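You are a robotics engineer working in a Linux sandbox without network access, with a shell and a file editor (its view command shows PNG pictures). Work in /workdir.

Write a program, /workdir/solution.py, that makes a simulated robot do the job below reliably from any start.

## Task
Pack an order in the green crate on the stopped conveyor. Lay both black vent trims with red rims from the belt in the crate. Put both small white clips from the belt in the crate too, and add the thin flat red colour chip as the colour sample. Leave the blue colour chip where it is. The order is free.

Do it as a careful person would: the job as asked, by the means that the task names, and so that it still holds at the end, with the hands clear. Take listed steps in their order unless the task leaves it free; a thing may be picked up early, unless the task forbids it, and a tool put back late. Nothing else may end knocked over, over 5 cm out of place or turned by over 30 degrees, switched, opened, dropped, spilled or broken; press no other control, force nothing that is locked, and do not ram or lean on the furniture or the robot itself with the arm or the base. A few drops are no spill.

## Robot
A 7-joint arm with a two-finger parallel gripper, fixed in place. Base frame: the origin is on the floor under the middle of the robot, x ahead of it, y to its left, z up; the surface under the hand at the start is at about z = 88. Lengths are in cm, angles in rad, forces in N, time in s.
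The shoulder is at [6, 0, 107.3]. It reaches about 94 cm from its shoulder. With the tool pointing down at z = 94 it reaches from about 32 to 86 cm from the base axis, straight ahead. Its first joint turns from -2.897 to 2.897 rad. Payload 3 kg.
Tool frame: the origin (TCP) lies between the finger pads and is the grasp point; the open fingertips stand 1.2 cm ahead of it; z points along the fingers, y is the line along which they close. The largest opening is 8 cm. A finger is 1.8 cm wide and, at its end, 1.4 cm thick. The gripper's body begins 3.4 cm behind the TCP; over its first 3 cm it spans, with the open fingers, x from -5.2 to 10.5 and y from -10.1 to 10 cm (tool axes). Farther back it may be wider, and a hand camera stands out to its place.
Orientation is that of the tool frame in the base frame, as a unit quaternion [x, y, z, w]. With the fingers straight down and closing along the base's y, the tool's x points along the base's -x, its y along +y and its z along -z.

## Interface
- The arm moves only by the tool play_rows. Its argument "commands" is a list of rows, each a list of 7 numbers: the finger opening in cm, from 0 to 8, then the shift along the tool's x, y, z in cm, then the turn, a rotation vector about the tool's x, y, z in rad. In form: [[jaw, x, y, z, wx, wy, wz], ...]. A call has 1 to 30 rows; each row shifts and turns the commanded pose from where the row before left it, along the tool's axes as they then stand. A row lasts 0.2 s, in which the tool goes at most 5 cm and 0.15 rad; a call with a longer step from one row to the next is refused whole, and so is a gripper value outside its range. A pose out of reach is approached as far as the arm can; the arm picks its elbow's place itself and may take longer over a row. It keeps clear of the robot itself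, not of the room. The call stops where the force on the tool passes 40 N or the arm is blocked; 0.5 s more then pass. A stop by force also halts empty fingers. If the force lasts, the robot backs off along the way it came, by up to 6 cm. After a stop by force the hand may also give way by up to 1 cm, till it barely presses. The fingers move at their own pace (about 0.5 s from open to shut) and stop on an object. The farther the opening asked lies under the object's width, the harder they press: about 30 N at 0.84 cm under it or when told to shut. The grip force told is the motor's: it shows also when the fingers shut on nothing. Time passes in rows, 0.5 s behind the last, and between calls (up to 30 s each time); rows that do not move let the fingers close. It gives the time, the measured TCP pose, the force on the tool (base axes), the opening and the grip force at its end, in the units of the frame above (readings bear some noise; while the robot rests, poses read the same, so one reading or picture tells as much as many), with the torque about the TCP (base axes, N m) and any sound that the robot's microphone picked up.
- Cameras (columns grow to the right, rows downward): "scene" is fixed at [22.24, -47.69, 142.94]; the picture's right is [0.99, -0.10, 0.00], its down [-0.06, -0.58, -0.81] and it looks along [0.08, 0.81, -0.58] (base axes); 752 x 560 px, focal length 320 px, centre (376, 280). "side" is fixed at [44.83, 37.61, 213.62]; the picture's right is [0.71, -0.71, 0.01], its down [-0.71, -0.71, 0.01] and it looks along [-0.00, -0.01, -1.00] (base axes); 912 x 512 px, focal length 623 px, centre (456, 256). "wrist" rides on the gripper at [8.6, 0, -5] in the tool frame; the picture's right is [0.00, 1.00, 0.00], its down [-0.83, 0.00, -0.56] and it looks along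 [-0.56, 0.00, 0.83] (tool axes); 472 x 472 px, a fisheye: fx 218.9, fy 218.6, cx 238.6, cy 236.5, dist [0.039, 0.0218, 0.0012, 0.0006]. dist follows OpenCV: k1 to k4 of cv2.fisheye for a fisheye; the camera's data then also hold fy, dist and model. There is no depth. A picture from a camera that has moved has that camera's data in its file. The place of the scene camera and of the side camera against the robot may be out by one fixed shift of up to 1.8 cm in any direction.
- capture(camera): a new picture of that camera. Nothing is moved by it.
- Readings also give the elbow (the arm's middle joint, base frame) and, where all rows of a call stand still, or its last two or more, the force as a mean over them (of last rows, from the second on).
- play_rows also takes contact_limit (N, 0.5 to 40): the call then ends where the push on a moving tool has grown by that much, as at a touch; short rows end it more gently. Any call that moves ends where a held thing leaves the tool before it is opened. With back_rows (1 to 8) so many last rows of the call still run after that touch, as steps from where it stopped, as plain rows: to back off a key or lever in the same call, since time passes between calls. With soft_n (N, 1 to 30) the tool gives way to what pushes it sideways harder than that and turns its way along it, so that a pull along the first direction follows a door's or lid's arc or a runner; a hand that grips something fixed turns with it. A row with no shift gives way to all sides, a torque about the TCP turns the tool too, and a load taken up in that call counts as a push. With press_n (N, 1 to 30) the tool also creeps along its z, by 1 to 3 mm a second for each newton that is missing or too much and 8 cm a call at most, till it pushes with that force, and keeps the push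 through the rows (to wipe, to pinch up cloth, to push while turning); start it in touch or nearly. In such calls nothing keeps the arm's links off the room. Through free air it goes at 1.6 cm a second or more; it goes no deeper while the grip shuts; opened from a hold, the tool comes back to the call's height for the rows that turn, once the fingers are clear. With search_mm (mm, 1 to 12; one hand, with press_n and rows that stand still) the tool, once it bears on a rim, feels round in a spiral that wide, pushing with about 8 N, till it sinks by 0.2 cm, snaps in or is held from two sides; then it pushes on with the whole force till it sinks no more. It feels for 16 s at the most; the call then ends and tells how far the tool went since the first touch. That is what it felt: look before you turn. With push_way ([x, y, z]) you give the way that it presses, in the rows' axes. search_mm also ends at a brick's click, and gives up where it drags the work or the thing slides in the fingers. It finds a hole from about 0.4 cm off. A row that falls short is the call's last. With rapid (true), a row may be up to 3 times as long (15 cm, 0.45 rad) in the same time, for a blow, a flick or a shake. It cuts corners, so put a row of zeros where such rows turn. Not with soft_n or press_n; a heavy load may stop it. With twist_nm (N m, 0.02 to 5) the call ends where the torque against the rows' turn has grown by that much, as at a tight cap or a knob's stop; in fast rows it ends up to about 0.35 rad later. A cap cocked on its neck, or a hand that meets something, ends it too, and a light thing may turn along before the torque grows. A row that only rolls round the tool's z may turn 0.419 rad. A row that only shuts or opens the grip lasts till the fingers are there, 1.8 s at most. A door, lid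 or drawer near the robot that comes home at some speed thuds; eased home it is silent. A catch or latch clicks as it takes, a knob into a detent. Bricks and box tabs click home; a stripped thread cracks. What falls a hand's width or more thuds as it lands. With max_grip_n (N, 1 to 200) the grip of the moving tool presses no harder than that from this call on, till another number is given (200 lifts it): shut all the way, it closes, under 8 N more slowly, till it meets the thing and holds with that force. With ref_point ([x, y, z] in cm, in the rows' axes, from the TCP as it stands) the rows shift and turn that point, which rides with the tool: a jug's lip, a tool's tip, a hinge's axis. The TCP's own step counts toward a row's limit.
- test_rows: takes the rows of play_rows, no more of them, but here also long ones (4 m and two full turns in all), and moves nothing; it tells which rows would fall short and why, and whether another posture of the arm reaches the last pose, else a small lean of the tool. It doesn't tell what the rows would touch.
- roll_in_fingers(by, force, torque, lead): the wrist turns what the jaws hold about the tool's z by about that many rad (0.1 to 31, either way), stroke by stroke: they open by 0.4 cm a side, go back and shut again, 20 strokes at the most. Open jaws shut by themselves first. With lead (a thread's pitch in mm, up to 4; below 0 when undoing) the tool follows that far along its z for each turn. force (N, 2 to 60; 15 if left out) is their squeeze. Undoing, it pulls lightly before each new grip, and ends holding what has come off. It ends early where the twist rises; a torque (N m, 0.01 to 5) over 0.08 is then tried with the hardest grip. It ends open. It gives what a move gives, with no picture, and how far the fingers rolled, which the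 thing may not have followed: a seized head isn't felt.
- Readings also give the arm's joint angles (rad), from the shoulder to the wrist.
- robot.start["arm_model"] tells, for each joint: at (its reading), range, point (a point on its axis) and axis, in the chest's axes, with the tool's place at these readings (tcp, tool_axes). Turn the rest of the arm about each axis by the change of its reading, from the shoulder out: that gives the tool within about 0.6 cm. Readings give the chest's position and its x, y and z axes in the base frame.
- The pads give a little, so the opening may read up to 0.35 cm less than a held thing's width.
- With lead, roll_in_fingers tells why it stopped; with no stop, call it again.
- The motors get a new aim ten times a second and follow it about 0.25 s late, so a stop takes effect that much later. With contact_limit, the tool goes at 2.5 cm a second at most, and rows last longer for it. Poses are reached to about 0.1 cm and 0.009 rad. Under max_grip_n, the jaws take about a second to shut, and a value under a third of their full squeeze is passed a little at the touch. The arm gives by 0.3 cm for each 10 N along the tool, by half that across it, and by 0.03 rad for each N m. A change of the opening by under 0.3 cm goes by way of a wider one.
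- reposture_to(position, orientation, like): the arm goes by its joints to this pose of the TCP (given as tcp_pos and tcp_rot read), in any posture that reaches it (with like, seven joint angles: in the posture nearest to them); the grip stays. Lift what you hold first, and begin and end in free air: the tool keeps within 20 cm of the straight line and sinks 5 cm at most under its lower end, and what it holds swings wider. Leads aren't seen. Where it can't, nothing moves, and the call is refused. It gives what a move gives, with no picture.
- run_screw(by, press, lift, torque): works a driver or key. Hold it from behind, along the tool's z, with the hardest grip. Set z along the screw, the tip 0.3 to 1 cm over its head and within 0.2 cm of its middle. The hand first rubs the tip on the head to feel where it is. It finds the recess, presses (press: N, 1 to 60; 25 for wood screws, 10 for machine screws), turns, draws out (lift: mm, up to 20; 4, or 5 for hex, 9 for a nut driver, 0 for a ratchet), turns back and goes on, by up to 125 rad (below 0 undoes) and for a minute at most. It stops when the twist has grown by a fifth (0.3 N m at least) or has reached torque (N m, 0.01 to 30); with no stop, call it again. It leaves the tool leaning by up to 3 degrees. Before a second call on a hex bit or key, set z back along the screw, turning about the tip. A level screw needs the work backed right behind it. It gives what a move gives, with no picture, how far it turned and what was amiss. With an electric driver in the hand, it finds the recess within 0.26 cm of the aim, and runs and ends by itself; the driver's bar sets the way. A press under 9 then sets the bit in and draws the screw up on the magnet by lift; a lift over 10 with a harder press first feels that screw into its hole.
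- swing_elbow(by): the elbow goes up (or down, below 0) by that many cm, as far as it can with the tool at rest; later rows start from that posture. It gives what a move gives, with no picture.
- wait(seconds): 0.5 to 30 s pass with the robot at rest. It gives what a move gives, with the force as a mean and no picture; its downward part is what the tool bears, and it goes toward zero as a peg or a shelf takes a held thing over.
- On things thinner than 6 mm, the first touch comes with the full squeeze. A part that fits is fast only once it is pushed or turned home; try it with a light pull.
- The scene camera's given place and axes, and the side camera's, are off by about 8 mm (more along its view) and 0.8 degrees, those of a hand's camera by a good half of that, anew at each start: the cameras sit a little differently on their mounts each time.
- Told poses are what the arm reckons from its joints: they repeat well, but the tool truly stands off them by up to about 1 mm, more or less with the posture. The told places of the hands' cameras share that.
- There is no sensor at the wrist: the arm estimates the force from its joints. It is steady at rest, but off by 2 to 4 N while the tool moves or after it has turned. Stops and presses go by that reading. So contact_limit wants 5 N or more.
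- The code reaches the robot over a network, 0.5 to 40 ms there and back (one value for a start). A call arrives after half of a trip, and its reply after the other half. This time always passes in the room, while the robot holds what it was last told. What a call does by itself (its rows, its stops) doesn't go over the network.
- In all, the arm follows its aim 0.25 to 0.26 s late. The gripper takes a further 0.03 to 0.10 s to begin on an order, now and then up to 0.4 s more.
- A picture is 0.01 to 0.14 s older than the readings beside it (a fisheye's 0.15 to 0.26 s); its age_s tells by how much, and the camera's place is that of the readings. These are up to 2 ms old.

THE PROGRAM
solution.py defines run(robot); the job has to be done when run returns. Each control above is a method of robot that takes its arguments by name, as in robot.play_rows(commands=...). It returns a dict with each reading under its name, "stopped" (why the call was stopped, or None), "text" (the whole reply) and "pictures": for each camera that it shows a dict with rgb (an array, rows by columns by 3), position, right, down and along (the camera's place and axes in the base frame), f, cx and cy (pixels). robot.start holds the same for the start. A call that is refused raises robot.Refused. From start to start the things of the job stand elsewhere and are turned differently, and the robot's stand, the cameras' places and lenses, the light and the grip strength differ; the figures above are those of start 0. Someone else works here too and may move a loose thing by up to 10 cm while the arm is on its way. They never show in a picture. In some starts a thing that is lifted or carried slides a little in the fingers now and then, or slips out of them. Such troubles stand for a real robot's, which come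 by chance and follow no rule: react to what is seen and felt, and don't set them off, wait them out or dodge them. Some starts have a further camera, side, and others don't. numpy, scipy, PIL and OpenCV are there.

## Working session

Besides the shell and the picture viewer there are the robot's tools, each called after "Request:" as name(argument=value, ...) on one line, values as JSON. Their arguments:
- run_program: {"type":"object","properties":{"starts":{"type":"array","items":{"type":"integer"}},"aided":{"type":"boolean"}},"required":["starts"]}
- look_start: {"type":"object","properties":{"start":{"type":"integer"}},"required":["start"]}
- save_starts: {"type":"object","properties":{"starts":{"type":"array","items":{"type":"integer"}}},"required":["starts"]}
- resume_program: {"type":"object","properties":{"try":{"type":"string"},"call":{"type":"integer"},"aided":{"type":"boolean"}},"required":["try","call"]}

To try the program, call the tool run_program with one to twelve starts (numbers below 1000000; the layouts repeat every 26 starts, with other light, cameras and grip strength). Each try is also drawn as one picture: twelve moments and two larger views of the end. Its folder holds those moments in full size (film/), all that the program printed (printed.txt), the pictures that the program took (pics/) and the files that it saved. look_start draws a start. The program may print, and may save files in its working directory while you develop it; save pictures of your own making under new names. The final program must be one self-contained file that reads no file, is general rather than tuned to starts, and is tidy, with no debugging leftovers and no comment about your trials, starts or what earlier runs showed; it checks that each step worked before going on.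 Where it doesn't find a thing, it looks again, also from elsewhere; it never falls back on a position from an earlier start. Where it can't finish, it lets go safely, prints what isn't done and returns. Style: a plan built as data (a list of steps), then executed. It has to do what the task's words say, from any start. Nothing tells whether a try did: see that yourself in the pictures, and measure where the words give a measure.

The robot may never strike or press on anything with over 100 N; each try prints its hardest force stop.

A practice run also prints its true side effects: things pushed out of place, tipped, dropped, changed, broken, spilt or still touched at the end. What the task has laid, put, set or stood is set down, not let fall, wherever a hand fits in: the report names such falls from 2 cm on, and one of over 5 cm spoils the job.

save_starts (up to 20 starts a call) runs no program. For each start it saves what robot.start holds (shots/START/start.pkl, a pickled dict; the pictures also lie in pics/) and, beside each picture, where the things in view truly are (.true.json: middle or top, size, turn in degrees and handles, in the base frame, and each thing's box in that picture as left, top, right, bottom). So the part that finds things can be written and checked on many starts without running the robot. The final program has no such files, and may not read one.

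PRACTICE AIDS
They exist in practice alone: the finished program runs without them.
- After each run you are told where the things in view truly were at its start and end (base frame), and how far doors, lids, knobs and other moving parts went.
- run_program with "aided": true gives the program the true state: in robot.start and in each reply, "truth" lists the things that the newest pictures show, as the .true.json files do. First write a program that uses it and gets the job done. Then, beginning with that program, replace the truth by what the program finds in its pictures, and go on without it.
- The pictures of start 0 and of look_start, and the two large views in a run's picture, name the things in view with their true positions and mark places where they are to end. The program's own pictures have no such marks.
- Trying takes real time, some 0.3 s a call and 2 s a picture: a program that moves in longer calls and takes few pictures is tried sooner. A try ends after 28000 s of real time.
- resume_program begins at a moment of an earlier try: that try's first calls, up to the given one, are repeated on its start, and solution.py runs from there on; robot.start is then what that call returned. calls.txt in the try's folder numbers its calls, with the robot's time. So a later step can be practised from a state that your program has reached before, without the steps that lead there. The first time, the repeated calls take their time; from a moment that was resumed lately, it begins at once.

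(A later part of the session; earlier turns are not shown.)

Request:
run_program(starts=[1128,1129,1130,1131,1132,1133,1134,1135,1136,1137,1138,1139])

```text
start 1128: the program ran to its end; ended at 456 s after 176 calls; force stops 1, the hardest at 40 N; side effects: none; picture: runs/040_start1128/film.png
truly, at the start (base frame, cm): white trim clip middle [33.9, 20.0, 89.1], turned 92.0 degrees; green crate middle [77.5, 2.3, 94.0], turned 127.0 degrees; white trim clip middle [21.1, 35.6, 89.1], turned -3.0 degrees; red colour chip middle [55.2, 46.1, 88.1], turned -133.0 degrees; red-rimmed vent trim middle [34.0, 57.2, 89.0], turned 122.0 degrees; good crate top [77.5, 2.3, 88.4], turned 127.0 degrees; red-rimmed vent trim middle [42.6, 34.2, 89.0], turned 136.0 degrees
truly, at the end (base frame, cm): white trim clip middle [72.2, 13.3, 89.5], turned 157.0 degrees; green crate middle [77.2, 2.5, 94.0], turned 127.0 degrees; white trim clip middle [67.8, 11.5, 89.5], turned 151.0 degrees; red colour chip middle [77.4, 10.1, 88.6], turned -54.0 degrees; red-rimmed vent trim middle [82.4, 1.6, 91.6], turned 36.0 degrees; good crate top [77.2, 2.5, 88.4], turned 127.0 degrees; red-rimmed vent trim middle [82.8, 1.7, 89.6], turned -144.0 degrees
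truly, parts that move: conveyor speed dial turns from 0 (shut) to 270 (open) degrees: 135 at the start, 135 to 135 on the way, 135 at the end
lay both vent trims in the crate: the arm was stopped (stopped in row 18: the held thing left the tool)
lay both vent trims in the crate: the vent trim cannot be reached
The order is packed.

start 1129: the program ran to its end; ended at 321 s after 122 calls; force stops 0; side effects: none; picture: runs/040_start1129/film.png
truly, at the start (base frame, cm): white trim clip middle [28.1, 50.8, 89.1], turned -13.0 degrees; green crate middle [71.4, 23.3, 94.0], turned -123.0 degrees; white trim clip middle [5.4, 67.5, 89.1], turned -59.0 degrees; red colour chip middle [34.9, 57.3, 88.1], turned 114.0 degrees; red-rimmed vent trim middle [28.1, 77.8, 89.0], turned 127.0 degrees; good crate top [71.4, 23.3, 88.4], turned -123.0 degrees; red-rimmed vent trim middle [54.0, 49.7, 89.0], turned 143.0 degrees
truly, at the end (base frame, cm): white trim clip middle [63.7, 24.5, 89.5], turned -103.0 degrees; green crate middle [71.4, 23.3, 94.0], turned -123.0 degrees; white trim clip middle [67.3, 30.2, 89.5], turned -149.0 degrees; red colour chip middle [75.5, 16.4, 88.6], turned 57.0 degrees; red-rimmed vent trim middle [74.8, 24.7, 91.6], turned 146.0 degrees; good crate top [71.4, 23.3, 88.4], turned -123.0 degrees; red-rimmed vent trim middle [76.0, 24.6, 89.6], turned 150.0 degrees
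truly, parts that move: conveyor speed dial turns from 0 (shut) to 270 (open) degrees: 135 at the start, 135 to 135 on the way, 135 at the end; conveyor ramp dial turns from 0 (shut) to 270 (open) degrees: 100 at the start, 100 to 100 on the way, 100 at the end
The order is packed.

start 1130: the program ran to its end; ended at 380 s after 139 calls; force stops 0; side effects: none; picture: runs/040_start1130/film.png
truly, at the start (base frame, cm): white trim clip middle [34.2, 49.0, 89.1], turned 144.0 degrees; green crate middle [76.6, 6.7, 94.0], turned 131.0 degrees; white trim clip middle [-0.2, 75.6, 89.1], turned -72.0 degrees; red colour chip middle [41.5, 61.2, 88.1], turned 91.0 degrees; red-rimmed vent trim middle [21.6, 64.4, 89.0], turned -48.0 degrees; good crate top [76.6, 6.7, 88.4], turned 131.0 degrees; red-rimmed vent trim middle [42.1, 41.4, 89.0], turned -45.0 degrees
truly, at the end (base frame, cm): white trim clip middle [70.5, 17.5, 89.5], turned -58.0 degrees; green crate middle [76.4, 6.7, 94.0], turned 130.0 degrees; white trim clip middle [66.1, 7.7, 89.5], turned 130.0 degrees; red colour chip middle [77.8, 16.6, 88.6], turned 130.0 degrees; red-rimmed vent trim middle [80.8, 5.6, 91.6], turned -141.0 degrees; good crate top [76.4, 6.7, 88.4], turned 130.0 degrees; red-rimmed vent trim middle [80.9, 5.8, 89.6], turned -141.0 degrees
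The order is packed.

start 1131: the program ran to its end; ended at 315 s after 118 calls; force stops 0; side effects: none; picture: runs/040_start1131/film.png
truly, at the start (base frame, cm): white trim clip middle [37.2, 34.1, 89.1], turned 120.0 degrees; green crate middle [68.6, 18.5, 94.0], turned -19.0 degrees; white trim clip middle [17.3, 55.7, 89.1], turned 84.0 degrees; red colour chip middle [35.0, 57.6, 88.1], turned 25.0 degrees; red-rimmed vent trim middle [25.1, 71.1, 89.0], turned 138.0 degrees; good crate top [68.6, 18.5, 88.4], turned -19.0 degrees; red-rimmed vent trim middle [47.2, 47.0, 89.0], turned -45.0 degrees
truly, at the end (base frame, cm): white trim clip middle [56.3, 20.7, 89.5], turned -124.0 degrees; green crate middle [68.6, 18.5, 94.0], turned -19.0 degrees; white trim clip middle [58.3, 24.3, 89.5], turned -163.0 degrees; red colour chip middle [79.4, 22.3, 88.5], turned -18.0 degrees; red-rimmed vent trim middle [72.9, 20.0, 91.5], turned 70.0 degrees; good crate top [68.6, 18.5, 88.4], turned -19.0 degrees; red-rimmed vent trim middle [73.1, 20.1, 89.6], turned -110.0 degrees
truly, parts that move: conveyor speed dial turns from 0 (shut) to 270 (open) degrees: 135 at the start, 135 to 135 on the way, 135 at the end; conveyor ramp dial turns from 0 (shut) to 270 (open) degrees: 100 at the start, 100 to 100 on the way, 100 at the end
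add the red chip: the red chip has slipped
The order is packed.

start 1132: the program ran to its end; ended at 467 s after 173 calls; force stops 0; side effects: none; picture: runs/040_start1132/film.png
truly, at the start (base frame, cm): white trim clip middle [23.1, 38.8, 89.1], turned 139.0 degrees; green crate middle [72.0, 14.1, 94.0], turned -97.0 degrees; white trim clip middle [12.8, 68.7, 89.1], turned -140.0 degrees; red colour chip middle [36.4, 50.3, 88.1], turned 141.0 degrees; red-rimmed vent trim middle [24.1, 62.0, 89.0], turned -48.0 degrees; good crate top [72.0, 14.1, 88.4], turned -97.0 degrees; red-rimmed vent trim middle [50.9, 44.6, 89.0], turned 128.0 degrees
truly, at the end (base frame, cm): white trim clip middle [80.4, 19.7, 89.5], turned 167.0 degrees; green crate middle [72.1, 14.1, 94.0], turned -97.0 degrees; white trim clip middle [80.2, 13.5, 89.5], turned -46.0 degrees; red colour chip middle [65.1, 19.6, 88.6], turned -96.0 degrees; red-rimmed vent trim middle [68.3, 10.6, 91.6], turned 173.0 degrees; good crate top [72.1, 14.1, 88.4], turned -97.0 degrees; red-rimmed vent trim middle [68.7, 10.8, 89.6], turned -8.0 degrees
truly, parts that move: conveyor speed dial turns from 0 (shut) to 270 (open) degrees: 135 at the start, 135 to 135 on the way, 135 at the end; conveyor ramp dial turns from 0 (shut) to 270 (open) degrees: 100 at the start, 100 to 100 on the way, 100 at the end
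lay both vent trims in the crate: the vent trim has slipped
lay both vent trims in the crate: the arm was stopped (stopped in row 14: the held thing left the tool)
The order is packed.

start 1133: the program ran to its end; ended at 500 s after 193 calls; force stops 0; side effects: none; picture: runs/040_start1133/film.png
truly, at the start (base frame, cm): white trim clip middle [48.9, -29.6, 89.1], turned 109.0 degrees; green crate middle [9.3, -82.5, 94.0], turned -116.0 degrees; white trim clip middle [48.8, -15.3, 89.1], turned 103.0 degrees; red colour chip middle [55.4, -32.9, 88.1], turned 98.0 degrees; red-rimmed vent trim middle [69.1, -20.0, 89.0], turned -133.0 degrees; good crate top [9.3, -82.5, 88.4], turned -116.0 degrees; red-rimmed vent trim middle [36.9, -52.6, 89.0], turned 64.0 degrees
truly, at the end (base frame, cm): white trim clip middle [13.7, -71.3, 89.5], turned -138.0 degrees; green crate middle [9.2, -82.6, 94.0], turned -116.0 degrees; white trim clip middle [16.8, -73.8, 89.5], turned -18.0 degrees; red colour chip middle [18.2, -80.4, 88.5], turned 64.0 degrees; red-rimmed vent trim middle [9.3, -87.0, 91.6], turned 153.0 degrees; good crate top [9.2, -82.6, 88.4], turned -116.0 degrees; red-rimmed vent trim middle [9.0, -86.9, 89.6], turned 153.0 degrees
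truly, parts that move: conveyor speed dial turns from 0 (shut) to 270 (open) degrees: 135 at the start, 135 to 135 on the way, 135 at the end; conveyor ramp dial turns from 0 (shut) to 270 (open) degrees: 100 at the start, 100 to 100 on the way, 100 at the end; conveyor direction switch turns from -20 (shut) to 20 (open) degrees: -20 at the start, -20 to -20 on the way, -20 at the end
draw the crate clear of the rods: the arm was stopped (stopped in row 10: the held thing left the tool)
draw the crate clear of the rods: the arm was stopped (stopped in row 5: the force on the tool changed by as much as was asked)
put both clips in the crate: the arm was stopped (stopped in row 18: the held thing left the tool)
The order is packed.

start 1134: the program ran to its end; ended at 345 s after 135 calls; force stops 0; side effects: none; picture: runs/040_start1134/film.png
truly, at the start (base frame, cm): white trim clip middle [51.3, 32.1, 89.1], turned -19.0 degrees; green crate middle [53.8, -25.0, 94.0], turned -90.0 degrees; white trim clip middle [43.0, 58.3, 89.1], turned -90.0 degrees; red colour chip middle [60.8, 28.5, 88.1], turned -154.0 degrees; red-rimmed vent trim middle [55.9, 43.9, 89.0], turned -93.0 degrees; good crate top [53.8, -25.0, 88.4], turned -90.0 degrees; red-rimmed vent trim middle [54.0, 13.1, 89.0], turned -90.0 degrees
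truly, at the end (base frame, cm): white trim clip middle [55.8, -13.3, 89.5], turned 138.0 degrees; green crate middle [53.8, -25.0, 94.0], turned -90.0 degrees; white trim clip middle [50.8, -12.7, 89.5], turned 23.0 degrees; red colour chip middle [60.8, -24.3, 88.5], turned -91.0 degrees; red-rimmed vent trim middle [56.9, -28.8, 91.6], turned 179.0 degrees; good crate top [53.8, -25.0, 88.4], turned -90.0 degrees; red-rimmed vent trim middle [56.8, -28.6, 89.6], turned 179.0 degrees
truly, parts that move: conveyor speed dial turns from 0 (shut) to 270 (open) degrees: 135 at the start, 135 to 135 on the way, 135 at the end; conveyor ramp dial turns from 0 (shut) to 270 (open) degrees: 100 at the start, 100 to 100 on the way, 100 at the end; conveyor power switch turns from -12 (shut) to 12 (open) degrees: -12 at the start, -12 to -12 on the way, -12 at the end
lay both vent trims in the crate: the fingertips did not come down right at the vent trim
The order is packed.

start 1135: the program ran to its end; ended at 435 s after 157 calls; force stops 0; side effects: none; picture: runs/040_start1135/film.png
truly, at the start (base frame, cm): white trim clip middle [58.5, 6.7, 89.1], turned -131.0 degrees; green crate middle [64.1, -49.7, 94.0], turned -101.0 degrees; white trim clip middle [67.1, 50.6, 89.1], turned -124.0 degrees; red colour chip middle [70.8, 11.1, 88.1], turned 2.0 degrees; red-rimmed vent trim middle [60.9, 25.6, 89.0], turned -93.0 degrees; good crate top [64.1, -49.7, 88.4], turned -101.0 degrees; red-rimmed vent trim middle [59.5, -10.9, 89.0], turned -117.0 degrees
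truly, at the end (base frame, cm): white trim clip middle [58.1, -42.5, 89.5], turned 117.0 degrees; green crate middle [64.0, -49.1, 94.0], turned -102.0 degrees; white trim clip middle [64.7, -37.3, 89.5], turned -147.0 degrees; red colour chip middle [72.4, -43.6, 88.6], turned 78.0 degrees; red-rimmed vent trim middle [66.3, -53.4, 91.6], turned 167.0 degrees; good crate top [64.0, -49.1, 88.4], turned -102.0 degrees; red-rimmed vent trim middle [66.3, -53.5, 89.6], turned 167.0 degrees
draw the crate clear of the rods: the crate's way is not clear
The order is packed.

start 1136: the program ran to its end; ended at 393 s after 142 calls; force stops 0; side effects: none; picture: runs/040_start1136/film.png
truly, at the start (base frame, cm): white trim clip middle [18.7, 39.2, 89.1], turned -46.0 degrees; green crate middle [72.8, 2.8, 94.0], turned -16.0 degrees; white trim clip middle [9.5, 48.2, 89.1], turned -108.0 degrees; red colour chip middle [23.5, 47.2, 88.1], turned 80.0 degrees; red-rimmed vent trim middle [25.4, 67.0, 89.0], turned -135.0 degrees; good crate top [72.8, 2.8, 88.4], turned -16.0 degrees; red-rimmed vent trim middle [41.3, 33.7, 89.0], turned -48.0 degrees
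truly, at the end (base frame, cm): white trim clip middle [64.6, -1.9, 89.5], turned 46.0 degrees; green crate middle [72.8, 2.7, 94.0], turned -16.0 degrees; white trim clip middle [62.5, 7.4, 89.5], turned -109.0 degrees; red colour chip middle [68.5, 11.8, 88.6], turned 164.0 degrees; red-rimmed vent trim middle [77.3, 4.7, 91.5], turned -110.0 degrees; good crate top [72.8, 2.7, 88.4], turned -16.0 degrees; red-rimmed vent trim middle [77.4, 4.6, 89.6], turned 74.0 degrees
The order is packed.

start 1137: the program ran to its end; ended at 383 s after 139 calls; force stops 0; side effects: none; picture: runs/040_start1137/film.png
truly, at the start (base frame, cm): white trim clip middle [33.8, 33.2, 89.1], turned 89.0 degrees; green crate middle [74.7, 1.8, 94.0], turned -3.0 degrees; white trim clip middle [6.6, 50.8, 89.1], turned -137.0 degrees; red colour chip middle [38.1, 38.8, 88.1], turned 154.0 degrees; red-rimmed vent trim middle [29.5, 56.4, 89.0], turned -18.0 degrees; good crate top [74.7, 1.8, 88.4], turned -3.0 degrees; red-rimmed vent trim middle [48.0, 28.4, 89.0], turned -45.0 degrees
truly, at the end (base frame, cm): white trim clip middle [63.2, 4.1, 89.5], turned -155.0 degrees; green crate middle [74.7, 1.8, 94.0], turned -3.0 degrees; white trim clip middle [63.3, -0.1, 89.5], turned 12.0 degrees; red colour chip middle [67.8, 6.5, 88.6], turned 177.0 degrees; red-rimmed vent trim middle [78.9, 3.9, 91.6], turned -94.0 degrees; good crate top [74.7, 1.8, 88.4], turned -3.0 degrees; red-rimmed vent trim middle [78.8, 4.0, 89.6], turned -94.0 degrees
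truly, parts that move: conveyor speed dial turns from 0 (shut) to 270 (open) degrees: 135 at the start, 135 to 135 on the way, 135 at the end; conveyor ramp dial turns from 0 (shut) to 270 (open) degrees: 100 at the start, 100 to 100 on the way, 100 at the end; conveyor direction switch turns from -20 (shut) to 20 (open) degrees: -20 at the start, -20 to -20 on the way, -20 at the end; conveyor run switch turns from -20 (shut) to 20 (open) degrees: 20 at the start, 20 to 20 on the way, 20 at the end; conveyor power switch turns from -12 (shut) to 12 (open) degrees: -12 at the start, -12 to -12 on the way, -12 at the end
put both clips in the crate: the fingers missed the white clip
The order is packed.

start 1138: the program ran to its end; ended at 419 s after 157 calls; force stops 0; side effects: none; picture: runs/040_start1138/film.png
truly, at the start (base frame, cm): white trim clip middle [56.4, -0.4, 89.1], turned 153.0 degrees; green crate middle [53.5, -57.6, 94.0], turned -93.0 degrees; white trim clip middle [50.0, 34.6, 89.1], turned -89.0 degrees; red colour chip middle [64.1, 1.9, 88.1], turned 92.0 degrees; red-rimmed vent trim middle [59.4, 22.8, 89.0], turned -91.0 degrees; good crate top [53.5, -57.6, 88.4], turned -93.0 degrees; red-rimmed vent trim middle [49.1, -14.9, 89.0], turned -94.0 degrees; blue colour chip middle [59.0, 37.0, 88.1], turned -90.0 degrees
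truly, at the end (base frame, cm): white trim clip middle [55.7, -45.2, 89.5], turned -94.0 degrees; green crate middle [53.2, -57.4, 94.0], turned -93.0 degrees; white trim clip middle [51.6, -45.4, 89.5], turned 16.0 degrees; red colour chip middle [60.8, -50.4, 88.5], turned 86.0 degrees; red-rimmed vent trim middle [55.7, -61.2, 89.6], turned 176.0 degrees; red-rimmed vent trim middle [55.2, -60.9, 91.6], turned 176.0 degrees
truly, parts that move: conveyor ramp dial turns from 0 (shut) to 270 (open) degrees: 100 at the start, 100 to 100 on the way, 100 at the end; conveyor power switch turns from -12 (shut) to 12 (open) degrees: -12 at the start, -12 to -12 on the way, -12 at the end; conveyor speed dial turns from 0 (shut) to 270 (open) degrees: 135 at the start, 135 to 135 on the way, 135 at the end
The order is packed.

start 1139: the program ran to its end; ended at 403 s after 161 calls; force stops 0; side effects: none; picture: runs/040_start1139/film.png
truly, at the start (base frame, cm): white trim clip middle [22.8, 46.1, 89.1], turned 12.0 degrees; green crate middle [62.5, 19.9, 94.0], turned 123.0 degrees; white trim clip middle [10.7, 73.5, 89.1], turned -126.0 degrees; red colour chip middle [45.4, 60.0, 88.1], turned 54.0 degrees; red-rimmed vent trim middle [21.3, 61.7, 89.0], turned -43.0 degrees; good crate top [62.5, 19.9, 88.4], turned 123.0 degrees; red-rimmed vent trim middle [35.1, 39.9, 89.0], turned 135.0 degrees
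truly, at the end (base frame, cm): white trim clip middle [54.2, 19.4, 89.5], turned -101.0 degrees; green crate middle [62.5, 19.9, 94.0], turned 122.0 degrees; white trim clip middle [56.8, 15.5, 89.5], turned -25.0 degrees; red colour chip middle [64.8, 29.8, 88.6], turned 123.0 degrees; red-rimmed vent trim middle [66.9, 17.8, 91.6], turned -148.0 degrees; good crate top [62.5, 19.9, 88.4], turned 122.0 degrees; red-rimmed vent trim middle [67.1, 18.3, 89.6], turned -148.0 degrees
add the red chip: the arm was stopped (stopped in row 9: the held thing left the tool)
lay both vent trims in the crate: the vent trim has slipped
lay both vent trims in the crate: the arm was stopped (stopped in row 10: the held thing left the tool)
The order is packed.
```

```bash
cd /workdir/dev; cat reg2.txt; ls ../runs/040_start1128/film | tail -5; cat > t_ends.py <<'E'
import sys,glob,cv2,numpy as np
imgs=[]
for d in sorted(sum([glob.glob(f'/workdir/runs/{p}_start*') for p in sys.argv[1:]],[])):
    p=sorted(glob.glob(d+'/pics/*_wrist.png'))[-1]
    im=cv2.imread(p)[:330].copy(); cv2.putText(im,d[-4:],(5,20),0,0.7,(0,255,255),2); imgs.append(im)
while len(imgs)%4: imgs.append(imgs[0]*0)
cv2.imwrite('/tmp/ends.png',np.vstack([np.hstack(imgs[i:i+4]) for i in range(0,len(imgs),4)]))
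E
python3 t_ends.py 040
```

```text
07_238s.png
08_280s.png
09_339s.png
10_402s.png
11_456s.png
```

View /tmp/ends.png

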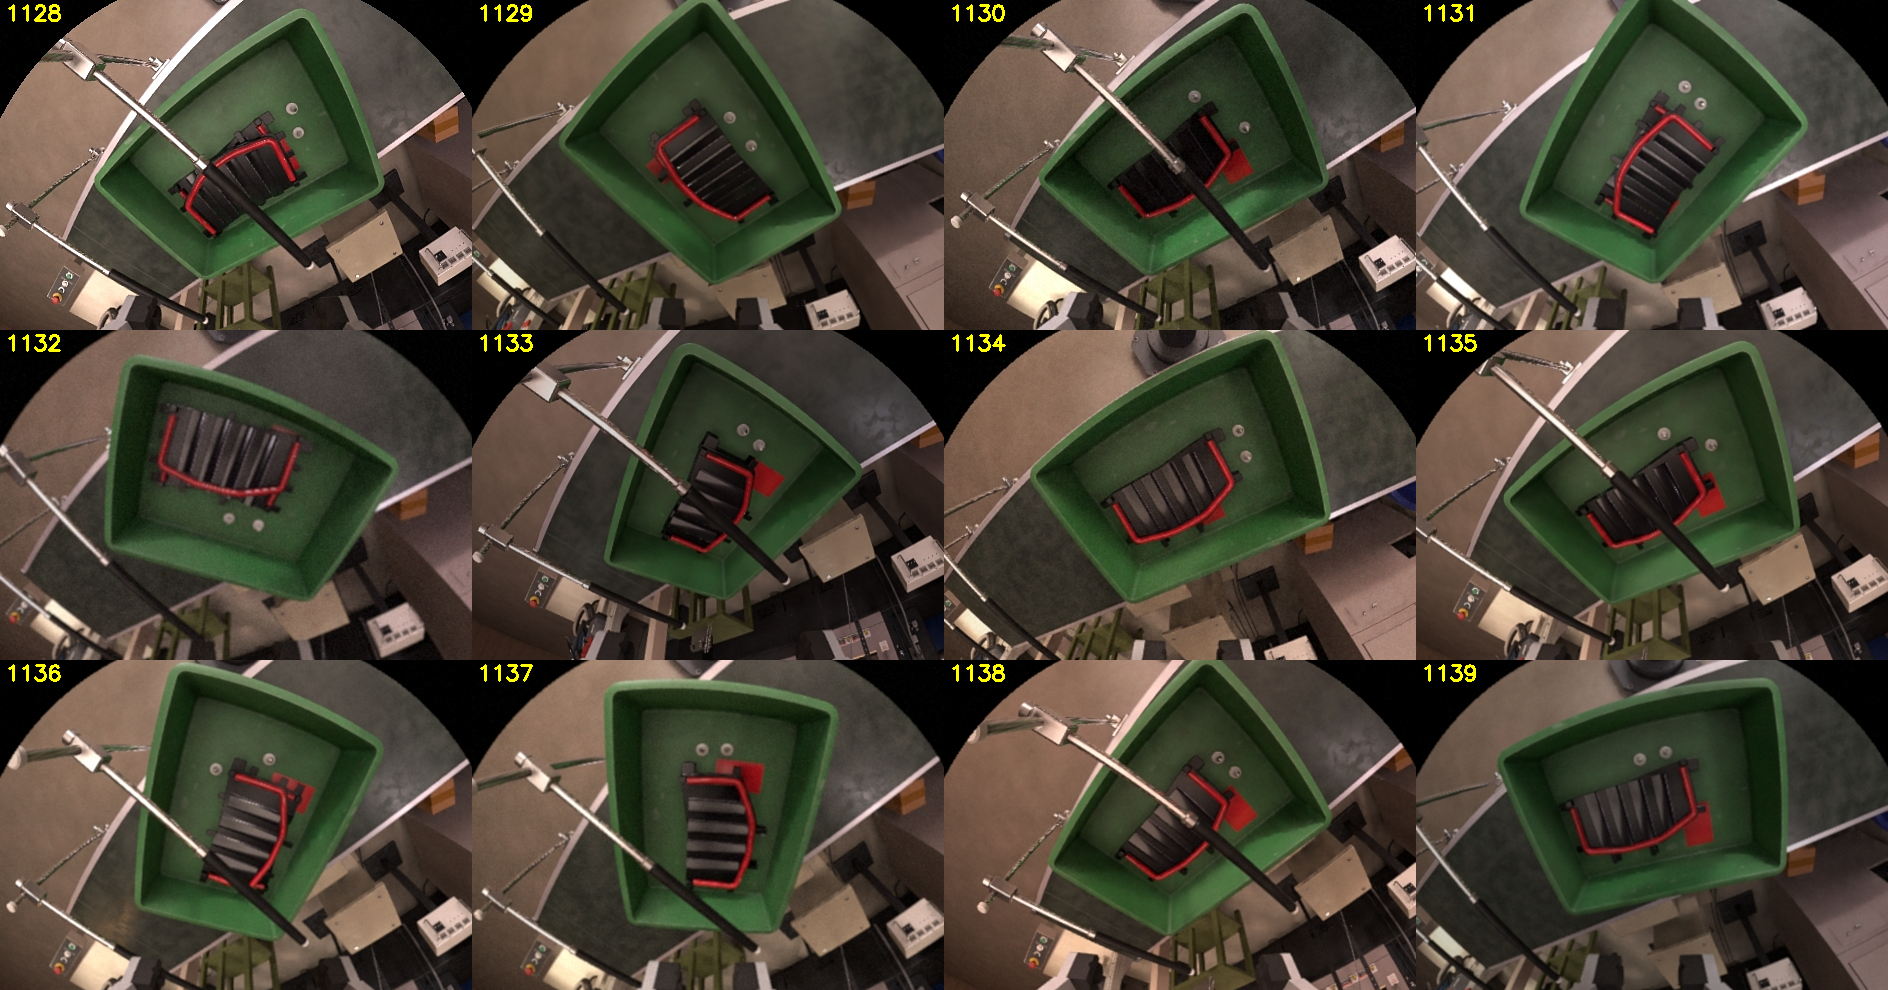

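Request:
run_program(starts=[1140,1141,1142,1143,1144,1145,1146,1147,1148,1149,1150,1151])

```text
start 1140: the program ran to its end; ended at 543 s after 232 calls; force stops 0; side effects: none; picture: runs/041_start1140/film.png
truly, at the start (base frame, cm): white trim clip middle [29.8, 41.9, 89.1], turned -105.0 degrees; green crate middle [81.5, 6.7, 94.0], turned 156.0 degrees; white trim clip middle [9.4, 71.9, 89.1], turned -177.0 degrees; red colour chip middle [38.0, 53.0, 88.1], turned -40.0 degrees; red-rimmed vent trim middle [27.6, 66.1, 89.0], turned 124.0 degrees; good crate top [81.5, 6.7, 88.4], turned 156.0 degrees; red-rimmed vent trim middle [46.5, 38.4, 89.0], turned 151.0 degrees
truly, at the end (base frame, cm): white trim clip middle [69.6, 10.4, 89.5], turned 78.0 degrees; green crate middle [81.2, 7.2, 94.0], turned 156.0 degrees; white trim clip middle [72.0, 14.4, 89.1], turned 25.0 degrees; red colour chip middle [77.9, 16.9, 88.5], turned -24.0 degrees; red-rimmed vent trim middle [85.8, 8.3, 91.5], turned 68.0 degrees; good crate top [81.2, 7.2, 88.4], turned 156.0 degrees; red-rimmed vent trim middle [86.1, 8.6, 89.5], turned -115.0 degrees
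truly, parts that move: conveyor speed dial turns from 0 (shut) to 270 (open) degrees: 135 at the start, 135 to 135 on the way, 135 at the end; conveyor ramp dial turns from 0 (shut) to 270 (open) degrees: 100 at the start, 100 to 100 on the way, 100 at the end; conveyor power switch turns from -12 (shut) to 12 (open) degrees: -12 at the start, -12 to -12 on the way, -12 at the end
put both clips in the crate: the arm was stopped (stopped in row 11: the held thing left the tool)
put both clips in the crate: the arm was stopped (stopped in row 17: the held thing left the tool)
put both clips in the crate: the fallen white clip is not seen
put both clips in the crate: the fallen white clip is not seen
put both clips in the crate: the fallen white clip is not seen
put both clips in the crate: the fallen white clip is not seen
put both clips in the crate: the fallen white clip is not seen
add the red chip: the arm was stopped (stopped in row 8: the held thing left the tool)
lay both vent trims in the crate: the arm was stopped (stopped in row 10: the held thing left the tool)
make up what is missing: the fingers missed the white clip
The order is packed.

start 1141: the program ran to its end; ended at 340 s after 121 calls; force stops 0; side effects: none; picture: runs/041_start1141/film.png
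truly, at the start (base frame, cm): white trim clip middle [35.1, 52.5, 89.1], turned 72.0 degrees; green crate middle [71.0, 7.9, 94.0], turned 137.0 degrees; white trim clip middle [23.6, 49.5, 89.1], turned 120.0 degrees; red colour chip middle [42.6, 64.0, 88.1], turned -17.0 degrees; red-rimmed vent trim middle [12.4, 60.8, 89.0], turned -47.0 degrees; good crate top [71.0, 7.9, 88.4], turned 137.0 degrees; red-rimmed vent trim middle [47.6, 39.4, 89.0], turned 178.0 degrees
truly, at the end (base frame, cm): white trim clip middle [63.4, 17.7, 89.5], turned 73.0 degrees; green crate middle [71.0, 7.9, 94.0], turned 137.0 degrees; white trim clip middle [61.3, 14.0, 89.5], turned 113.0 degrees; red colour chip middle [75.5, 13.7, 88.5], turned -44.0 degrees; red-rimmed vent trim middle [75.3, 7.2, 91.5], turned -134.0 degrees; good crate top [71.0, 7.9, 88.4], turned 137.0 degrees; red-rimmed vent trim middle [75.9, 8.0, 89.6], turned -134.0 degrees
truly, parts that move: conveyor ramp dial turns from 0 (shut) to 270 (open) degrees: 100 at the start, 100 to 100 on the way, 100 at the end; conveyor speed dial turns from 0 (shut) to 270 (open) degrees: 135 at the start, 135 to 135 on the way, 135 at the end
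The order is packed.

start 1142: the program ran to its end; ended at 328 s after 123 calls; force stops 0; side effects: none; picture: runs/041_start1142/film.png
truly, at the start (base frame, cm): white trim clip middle [56.4, 32.1, 89.1], turned -84.0 degrees; green crate middle [60.3, -22.0, 94.0], turned -25.0 degrees; white trim clip middle [48.0, 63.3, 89.1], turned -90.0 degrees; red colour chip middle [70.1, 32.9, 88.1], turned -3.0 degrees; red-rimmed vent trim middle [60.8, 48.9, 89.0], turned -93.0 degrees; good crate top [60.3, -22.0, 88.4], turned -25.0 degrees; red-rimmed vent trim middle [61.7, 16.6, 89.0], turned 80.0 degrees
truly, at the end (base frame, cm): white trim clip middle [53.4, -26.9, 89.5], turned 6.0 degrees; green crate middle [60.3, -22.0, 94.0], turned -25.0 degrees; white trim clip middle [63.1, -31.5, 89.5], turned 0.0 degrees; red colour chip middle [60.3, -14.0, 88.5], turned -26.0 degrees; red-rimmed vent trim middle [65.0, -21.3, 91.5], turned -117.0 degrees; good crate top [60.3, -22.0, 88.4], turned -25.0 degrees; red-rimmed vent trim middle [58.4, -17.2, 89.6], turned 64.0 degrees
truly, parts that move: conveyor speed dial turns from 0 (shut) to 270 (open) degrees: 135 at the start, 135 to 135 on the way, 135 at the end; conveyor ramp dial turns from 0 (shut) to 270 (open) degrees: 100 at the start, 100 to 100 on the way, 100 at the end
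The order is packed.

start 1143: the program ran to its end; ended at 341 s after 137 calls; force stops 0; side effects: none; picture: runs/041_start1143/film.png
truly, at the start (base frame, cm): white trim clip middle [57.9, 23.6, 89.1], turned -2.0 degrees; green crate middle [62.9, -38.4, 94.0], turned 78.0 degrees; white trim clip middle [48.0, 55.7, 89.1], turned -90.0 degrees; red colour chip middle [68.7, 25.8, 88.1], turned -135.0 degrees; red-rimmed vent trim middle [60.8, 41.3, 89.0], turned -93.0 degrees; good crate top [62.9, -38.4, 88.4], turned 78.0 degrees; red-rimmed vent trim middle [59.0, 10.5, 89.0], turned -90.0 degrees
truly, at the end (base frame, cm): white trim clip middle [56.8, -32.8, 89.5], turned 93.0 degrees; green crate middle [62.9, -38.4, 94.0], turned 78.0 degrees; white trim clip middle [63.8, -26.7, 89.5], turned 22.0 degrees; red colour chip middle [70.9, -36.5, 88.5], turned -103.0 degrees; red-rimmed vent trim middle [64.5, -42.7, 91.5], turned 167.0 degrees; good crate top [62.9, -38.4, 88.4], turned 78.0 degrees; red-rimmed vent trim middle [64.9, -42.6, 89.5], turned 167.0 degrees
truly, parts that move: conveyor speed dial turns from 0 (shut) to 270 (open) degrees: 135 at the start, 135 to 135 on the way, 135 at the end; conveyor ramp dial turns from 0 (shut) to 270 (open) degrees: 100 at the start, 100 to 100 on the way, 100 at the end; conveyor power switch turns from -12 (shut) to 12 (open) degrees: -12 at the start, -12 to -12 on the way, -12 at the end
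put both clips in the crate: the fingers missed the white clip
The order is packed.

start 1144: the program ran to its end; ended at 327 s after 122 calls; force stops 0; side effects: none; picture: runs/041_start1144/film.png
truly, at the start (base frame, cm): white trim clip middle [18.2, 50.6, 89.1], turned 109.0 degrees; green crate middle [67.0, 22.8, 94.0], turned -41.0 degrees; white trim clip middle [-0.2, 69.2, 89.1], turned -31.0 degrees; red colour chip middle [39.1, 73.9, 88.1], turned -30.0 degrees; red-rimmed vent trim middle [19.2, 79.9, 89.0], turned -25.0 degrees; good crate top [67.0, 22.8, 88.4], turned -41.0 degrees; red-rimmed vent trim middle [45.8, 54.0, 89.0], turned -55.0 degrees
truly, at the end (base frame, cm): white trim clip middle [56.9, 28.9, 89.5], turned -94.0 degrees; green crate middle [67.0, 22.8, 94.0], turned -41.0 degrees; white trim clip middle [59.7, 32.1, 89.5], turned 81.0 degrees; red colour chip middle [66.6, 32.6, 88.6], turned 139.0 degrees; red-rimmed vent trim middle [71.3, 22.2, 91.6], turned -131.0 degrees; good crate top [67.0, 22.8, 88.4], turned -41.0 degrees; red-rimmed vent trim middle [71.5, 22.2, 89.6], turned -132.0 degrees
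truly, parts that move: conveyor speed dial turns from 0 (shut) to 270 (open) degrees: 135 at the start, 135 to 135 on the way, 135 at the end; conveyor ramp dial turns from 0 (shut) to 270 (open) degrees: 100 at the start, 100 to 100 on the way, 100 at the end; conveyor power switch turns from -12 (shut) to 12 (open) degrees: -12 at the start, -12 to -12 on the way, -12 at the end; conveyor direction switch turns from -20 (shut) to 20 (open) degrees: -20 at the start, -20 to -20 on the way, -20 at the end; conveyor run switch turns from -20 (shut) to 20 (open) degrees: 20 at the start, 20 to 20 on the way, 20 at the end
The order is packed.

start 1145: the program ran to its end; ended at 351 s after 127 calls; force stops 0; side effects: none; picture: runs/041_start1145/film.png
truly, at the start (base frame, cm): white trim clip middle [55.3, 28.3, 89.1], turned 5.0 degrees; green crate middle [62.2, -36.3, 94.0], turned -137.0 degrees; white trim clip middle [48.0, 54.6, 89.1], turned -90.0 degrees; red colour chip middle [63.3, 24.8, 88.1], turned 70.0 degrees; red-rimmed vent trim middle [56.6, 40.6, 89.0], turned 83.0 degrees; good crate top [62.2, -36.3, 88.4], turned -137.0 degrees; red-rimmed vent trim middle [59.0, 9.4, 89.0], turned -90.0 degrees
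truly, at the end (base frame, cm): white trim clip middle [70.1, -38.5, 89.5], turned 95.0 degrees; green crate middle [62.2, -36.3, 94.0], turned -137.0 degrees; white trim clip middle [66.4, -41.8, 89.5], turned 0.0 degrees; red colour chip middle [56.5, -31.2, 88.6], turned -137.0 degrees; red-rimmed vent trim middle [62.5, -31.2, 91.6], turned 131.0 degrees; good crate top [62.2, -36.3, 88.4], turned -137.0 degrees; red-rimmed vent trim middle [62.6, -31.3, 89.6], turned -48.0 degrees
truly, parts that move: conveyor speed dial turns from 0 (shut) to 270 (open) degrees: 135 at the start, 135 to 135 on the way, 135 at the end; conveyor ramp dial turns from 0 (shut) to 270 (open) degrees: 100 at the start, 100 to 100 on the way, 100 at the end
The order is packed.

start 1146: the program ran to its end; ended at 312 s after 125 calls; force stops 0; side effects: none; picture: runs/041_start1146/film.png
truly, at the start (base frame, cm): white trim clip middle [38.7, -7.5, 89.1], turned -114.0 degrees; green crate middle [50.5, -50.3, 94.0], turned 97.0 degrees; white trim clip middle [43.1, 20.0, 89.1], turned -129.0 degrees; red colour chip middle [48.8, 2.0, 88.1], turned 74.0 degrees; red-rimmed vent trim middle [62.3, 19.9, 89.0], turned -79.0 degrees; good crate top [50.5, -50.3, 88.4], turned 97.0 degrees; red-rimmed vent trim middle [57.9, -13.7, 89.0], turned 98.0 degrees
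truly, at the end (base frame, cm): white trim clip middle [51.0, -38.9, 89.5], turned 66.0 degrees; green crate middle [50.5, -50.3, 94.0], turned 97.0 degrees; white trim clip middle [46.7, -38.5, 89.5], turned 30.0 degrees; red colour chip middle [56.7, -42.5, 88.6], turned 97.0 degrees; red-rimmed vent trim middle [52.2, -54.0, 91.6], turned -174.0 degrees; good crate top [50.5, -50.3, 88.4], turned 97.0 degrees; red-rimmed vent trim middle [52.7, -53.8, 89.6], turned -174.0 degrees
truly, parts that move: conveyor speed dial turns from 0 (shut) to 270 (open) degrees: 135 at the start, 135 to 135 on the way, 135 at the end; conveyor ramp dial turns from 0 (shut) to 270 (open) degrees: 100 at the start, 100 to 100 on the way, 100 at the end
The order is packed.

start 1147: the program ran to its end; ended at 357 s after 134 calls; force stops 0; side effects: none; picture: runs/041_start1147/film.png
truly, at the start (base frame, cm): white trim clip middle [60.2, 25.3, 89.1], turned -148.0 degrees; green crate middle [68.2, -14.3, 94.0], turned 180.0 degrees; white trim clip middle [53.0, 57.6, 89.1], turned -90.0 degrees; red colour chip middle [80.6, 43.8, 88.1], turned -37.0 degrees; red-rimmed vent trim middle [59.4, 42.9, 89.0], turned 104.0 degrees; good crate top [68.2, -14.3, 88.4], turned 180.0 degrees; red-rimmed vent trim middle [64.0, 12.4, 89.0], turned -90.0 degrees
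truly, at the end (base frame, cm): white trim clip middle [73.6, -21.5, 89.5], turned -58.0 degrees; green crate middle [68.2, -14.3, 94.0], turned 180.0 degrees; white trim clip middle [64.3, -21.5, 89.5], turned 95.0 degrees; red colour chip middle [66.6, -6.8, 88.5], turned 3.0 degrees; red-rimmed vent trim middle [64.6, -12.1, 91.5], turned -91.0 degrees; good crate top [68.2, -14.3, 88.4], turned 180.0 degrees; red-rimmed vent trim middle [64.5, -10.3, 89.6], turned 89.0 degrees
truly, parts that move: conveyor ramp dial turns from 0 (shut) to 270 (open) degrees: 100 at the start, 100 to 100 on the way, 100 at the end; conveyor speed dial turns from 0 (shut) to 270 (open) degrees: 135 at the start, 135 to 135 on the way, 135 at the end
put both clips in the crate: the fingers missed the white clip
add the red chip: the red chip has slipped
The order is packed.

start 1148: the program ran to its end; ended at 456 s after 190 calls; force stops 0; side effects: none; picture: runs/041_start1148/film.png
truly, at the start (base frame, cm): white trim clip middle [38.2, -37.3, 89.1], turned -133.0 degrees; green crate middle [3.8, -88.8, 94.0], turned 74.0 degrees; white trim clip middle [62.8, -22.9, 89.1], turned 178.0 degrees; red colour chip middle [51.5, -59.8, 88.1], turned -150.0 degrees; red-rimmed vent trim middle [61.5, -43.0, 89.0], turned -48.0 degrees; good crate top [3.8, -88.8, 88.4], turned 74.0 degrees; red-rimmed vent trim middle [32.3, -64.5, 89.0], turned -120.0 degrees
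truly, at the end (base frame, cm): white trim clip middle [-1.7, -79.3, 89.5], turned 136.0 degrees; green crate middle [3.6, -88.1, 94.0], turned 72.0 degrees; white trim clip middle [9.1, -76.9, 89.5], turned -2.0 degrees; red colour chip middle [12.8, -83.3, 88.5], turned -109.0 degrees; red-rimmed vent trim middle [4.7, -92.1, 91.5], turned 161.0 degrees; good crate top [3.6, -88.1, 88.4], turned 72.0 degrees; red-rimmed vent trim middle [4.9, -92.4, 89.5], turned 160.0 degrees
truly, parts that move: conveyor ramp dial turns from 0 (shut) to 270 (open) degrees: 100 at the start, 100 to 100 on the way, 100 at the end; conveyor speed dial turns from 0 (shut) to 270 (open) degrees: 135 at the start, 135 to 135 on the way, 135 at the end
put both clips in the crate: the fingers missed the white clip
put both clips in the crate: the white clip is no longer there
The order is packed.

start 1149: the program ran to its end; ended at 303 s after 119 calls; force stops 0; side effects: none; picture: runs/041_start1149/film.png
truly, at the start (base frame, cm): white trim clip middle [49.8, 34.0, 89.1], turned 92.0 degrees; green crate middle [52.2, -17.5, 94.0], turned -85.0 degrees; white trim clip middle [43.0, 63.2, 89.1], turned -90.0 degrees; red colour chip middle [42.9, 33.4, 88.1], turned 91.0 degrees; red-rimmed vent trim middle [55.8, 48.8, 89.0], turned -93.0 degrees; good crate top [52.2, -17.5, 88.4], turned -85.0 degrees; red-rimmed vent trim middle [46.4, 18.5, 89.0], turned 94.0 degrees
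truly, at the end (base frame, cm): white trim clip middle [44.3, -12.0, 89.5], turned -90.0 degrees; green crate middle [52.2, -17.5, 94.0], turned -85.0 degrees; white trim clip middle [49.1, -5.1, 89.5], turned 22.0 degrees; red colour chip middle [59.0, -11.8, 88.6], turned 94.0 degrees; red-rimmed vent trim middle [54.8, -20.9, 91.6], turned -176.0 degrees; good crate top [52.2, -17.5, 88.4], turned -85.0 degrees; red-rimmed vent trim middle [55.7, -20.3, 89.6], turned -176.0 degrees
truly, parts that move: conveyor speed dial turns from 0 (shut) to 270 (open) degrees: 135 at the start, 135 to 135 on the way, 135 at the end; conveyor ramp dial turns from 0 (shut) to 270 (open) degrees: 100 at the start, 100 to 100 on the way, 100 at the end; conveyor power switch turns from -12 (shut) to 12 (open) degrees: -12 at the start, -12 to -12 on the way, -12 at the end; conveyor direction switch turns from -20 (shut) to 20 (open) degrees: -20 at the start, -20 to -20 on the way, -20 at the end; conveyor run switch turns from -20 (shut) to 20 (open) degrees: 20 at the start, 20 to 20 on the way, 20 at the end
The order is packed.

start 1150: the program ran to its end; ended at 435 s after 167 calls; force stops 2, the hardest at 40 N; side effects: none; picture: runs/041_start1150/film.png
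truly, at the start (base frame, cm): white trim clip middle [41.2, 2.7, 89.1], turned 78.0 degrees; green crate middle [43.4, -58.2, 94.0], turned -124.0 degrees; white trim clip middle [41.3, 35.1, 89.1], turned 28.0 degrees; red colour chip middle [34.8, 7.1, 88.1], turned 21.0 degrees; red-rimmed vent trim middle [40.9, 22.8, 89.0], turned -93.0 degrees; good crate top [43.4, -58.2, 88.4], turned -124.0 degrees; red-rimmed vent trim middle [34.0, -13.8, 89.0], turned -109.0 degrees
truly, at the end (base frame, cm): white trim clip middle [40.7, -49.3, 89.5], turned -79.0 degrees; green crate middle [43.4, -58.4, 94.0], turned -123.0 degrees; white trim clip middle [37.3, -54.3, 89.5], turned -61.0 degrees; red colour chip middle [53.5, -56.4, 88.6], turned 57.0 degrees; red-rimmed vent trim middle [43.5, -63.1, 91.5], turned 146.0 degrees; good crate top [43.4, -58.4, 88.4], turned -123.0 degrees; red-rimmed vent trim middle [44.2, -63.3, 89.6], turned -34.0 degrees
truly, parts that move: conveyor ramp dial turns from 0 (shut) to 270 (open) degrees: 100 at the start, 100 to 100 on the way, 100 at the end; conveyor speed dial turns from 0 (shut) to 270 (open) degrees: 135 at the start, 135 to 135 on the way, 135 at the end; conveyor power switch turns from -12 (shut) to 12 (open) degrees: -12 at the start, -12 to -12 on the way, -12 at the end
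look over the belt: the crate is not clearly seen
The order is packed.

start 1151: the program ran to its end; ended at 320 s after 121 calls; force stops 0; side effects: none; picture: runs/041_start1151/film.png
truly, at the start (base frame, cm): white trim clip middle [31.0, 41.0, 89.1], turned 138.0 degrees; green crate middle [77.5, 7.2, 94.0], turned 69.0 degrees; white trim clip middle [24.7, 73.7, 89.1], turned -29.0 degrees; red colour chip middle [38.3, 48.7, 88.1], turned 129.0 degrees; red-rimmed vent trim middle [27.7, 58.3, 89.0], turned -48.0 degrees; good crate top [77.5, 7.2, 88.4], turned 69.0 degrees; red-rimmed vent trim middle [48.2, 35.2, 89.0], turned -45.0 degrees
truly, at the end (base frame, cm): white trim clip middle [69.4, 5.8, 89.5], turned 47.0 degrees; green crate middle [77.5, 7.2, 94.0], turned 69.0 degrees; white trim clip middle [71.9, 13.0, 89.5], turned 128.0 degrees; red colour chip middle [83.7, 8.0, 88.5], turned 62.0 degrees; red-rimmed vent trim middle [79.1, 2.9, 91.6], turned 159.0 degrees; good crate top [77.5, 7.2, 88.4], turned 69.0 degrees; red-rimmed vent trim middle [79.3, 2.7, 89.6], turned 159.0 degrees
truly, parts that move: conveyor speed dial turns from 0 (shut) to 270 (open) degrees: 135 at the start, 135 to 135 on the way, 135 at the end; conveyor ramp dial turns from 0 (shut) to 270 (open) degrees: 100 at the start, 100 to 100 on the way, 100 at the end; conveyor power switch turns from -12 (shut) to 12 (open) degrees: -12 at the start, -12 to -12 on the way, -12 at the end
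The order is packed.
```

Request:
run_program(starts=[1152,1153])

```text
start 1152: the program ran to its end; ended at 481 s after 185 calls; force stops 0; side effects: none; picture: runs/042_start1152/film.png
truly, at the start (base frame, cm): white trim clip middle [35.2, 36.9, 89.1], turned -55.0 degrees; green crate middle [88.4, 4.4, 94.0], turned 51.0 degrees; white trim clip middle [13.6, 70.4, 89.1], turned -61.0 degrees; red colour chip middle [50.0, 54.9, 88.1], turned -146.0 degrees; red-rimmed vent trim middle [33.1, 60.0, 89.0], turned -48.0 degrees; good crate top [88.4, 4.4, 88.4], turned 51.0 degrees; red-rimmed vent trim middle [59.4, 27.5, 89.0], turned -21.0 degrees
truly, at the end (base frame, cm): white trim clip middle [93.7, 15.4, 89.5], turned 113.0 degrees; green crate middle [88.6, 4.8, 94.0], turned 52.0 degrees; white trim clip middle [80.5, 6.2, 89.5], turned -151.0 degrees; red colour chip middle [84.8, 12.0, 88.6], turned 53.0 degrees; red-rimmed vent trim middle [87.7, 0.4, 91.4], turned 141.0 degrees; good crate top [88.6, 4.8, 88.4], turned 52.0 degrees; red-rimmed vent trim middle [88.0, 0.0, 89.5], turned 142.0 degrees
truly, parts that move: conveyor speed dial turns from 0 (shut) to 270 (open) degrees: 135 at the start, 135 to 135 on the way, 135 at the end; conveyor ramp dial turns from 0 (shut) to 270 (open) degrees: 100 at the start, 100 to 100 on the way, 100 at the end
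put both clips in the crate: the fingers missed the white clip
The order is packed.

start 1153: the program ran to its end; ended at 338 s after 125 calls; force stops 0; side effects: none; picture: runs/042_start1153/film.png
truly, at the start (base frame, cm): white trim clip middle [31.9, 40.0, 89.1], turned 161.0 degrees; green crate middle [77.1, 1.8, 94.0], turned 87.0 degrees; white trim clip middle [7.2, 62.9, 89.1], turned 103.0 degrees; red colour chip middle [44.7, 54.5, 88.1], turned -132.0 degrees; red-rimmed vent trim middle [22.5, 53.1, 89.0], turned 137.0 degrees; good crate top [77.1, 1.8, 88.4], turned 87.0 degrees; red-rimmed vent trim middle [49.5, 34.4, 89.0], turned 133.0 degrees
truly, at the end (base frame, cm): white trim clip middle [76.0, 13.3, 89.5], turned -87.0 degrees; green crate middle [77.1, 1.8, 94.0], turned 87.0 degrees; white trim clip middle [79.4, 14.4, 89.5], turned -77.0 degrees; red colour chip middle [70.3, 8.7, 88.5], turned 87.0 degrees; red-rimmed vent trim middle [73.5, -1.6, 91.5], turned 177.0 degrees; good crate top [77.1, 1.8, 88.4], turned 87.0 degrees; red-rimmed vent trim middle [73.8, -1.6, 89.5], turned 176.0 degrees
truly, parts that move: conveyor speed dial turns from 0 (shut) to 270 (open) degrees: 135 at the start, 135 to 135 on the way, 135 at the end; conveyor ramp dial turns from 0 (shut) to 270 (open) degrees: 100 at the start, 100 to 100 on the way, 100 at the end; conveyor power switch turns from -12 (shut) to 12 (open) degrees: -12 at the start, -12 to -12 on the way, -12 at the end
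The order is packed.
```

```bash
cd /workdir && cmp solution.py dev/final_040.py && echo same; cat dev/reg2.txt; python3 dev/t_ends.py 041 042; ls -la /tmp/ends.png; wc -l solution.py
```

```text
same
57 {'crate': [0.15, 0.27, 0.37], 'vent trim': [0.23, 0.39, 0.58], 'white clip': [0.22, 0.35, 0.53], 'red chip': [0.17, 0.3, 0.51]}
-rw-r--r-- 1 agent agent 3312153 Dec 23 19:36 /tmp/ends.png
1771 solution.py
```

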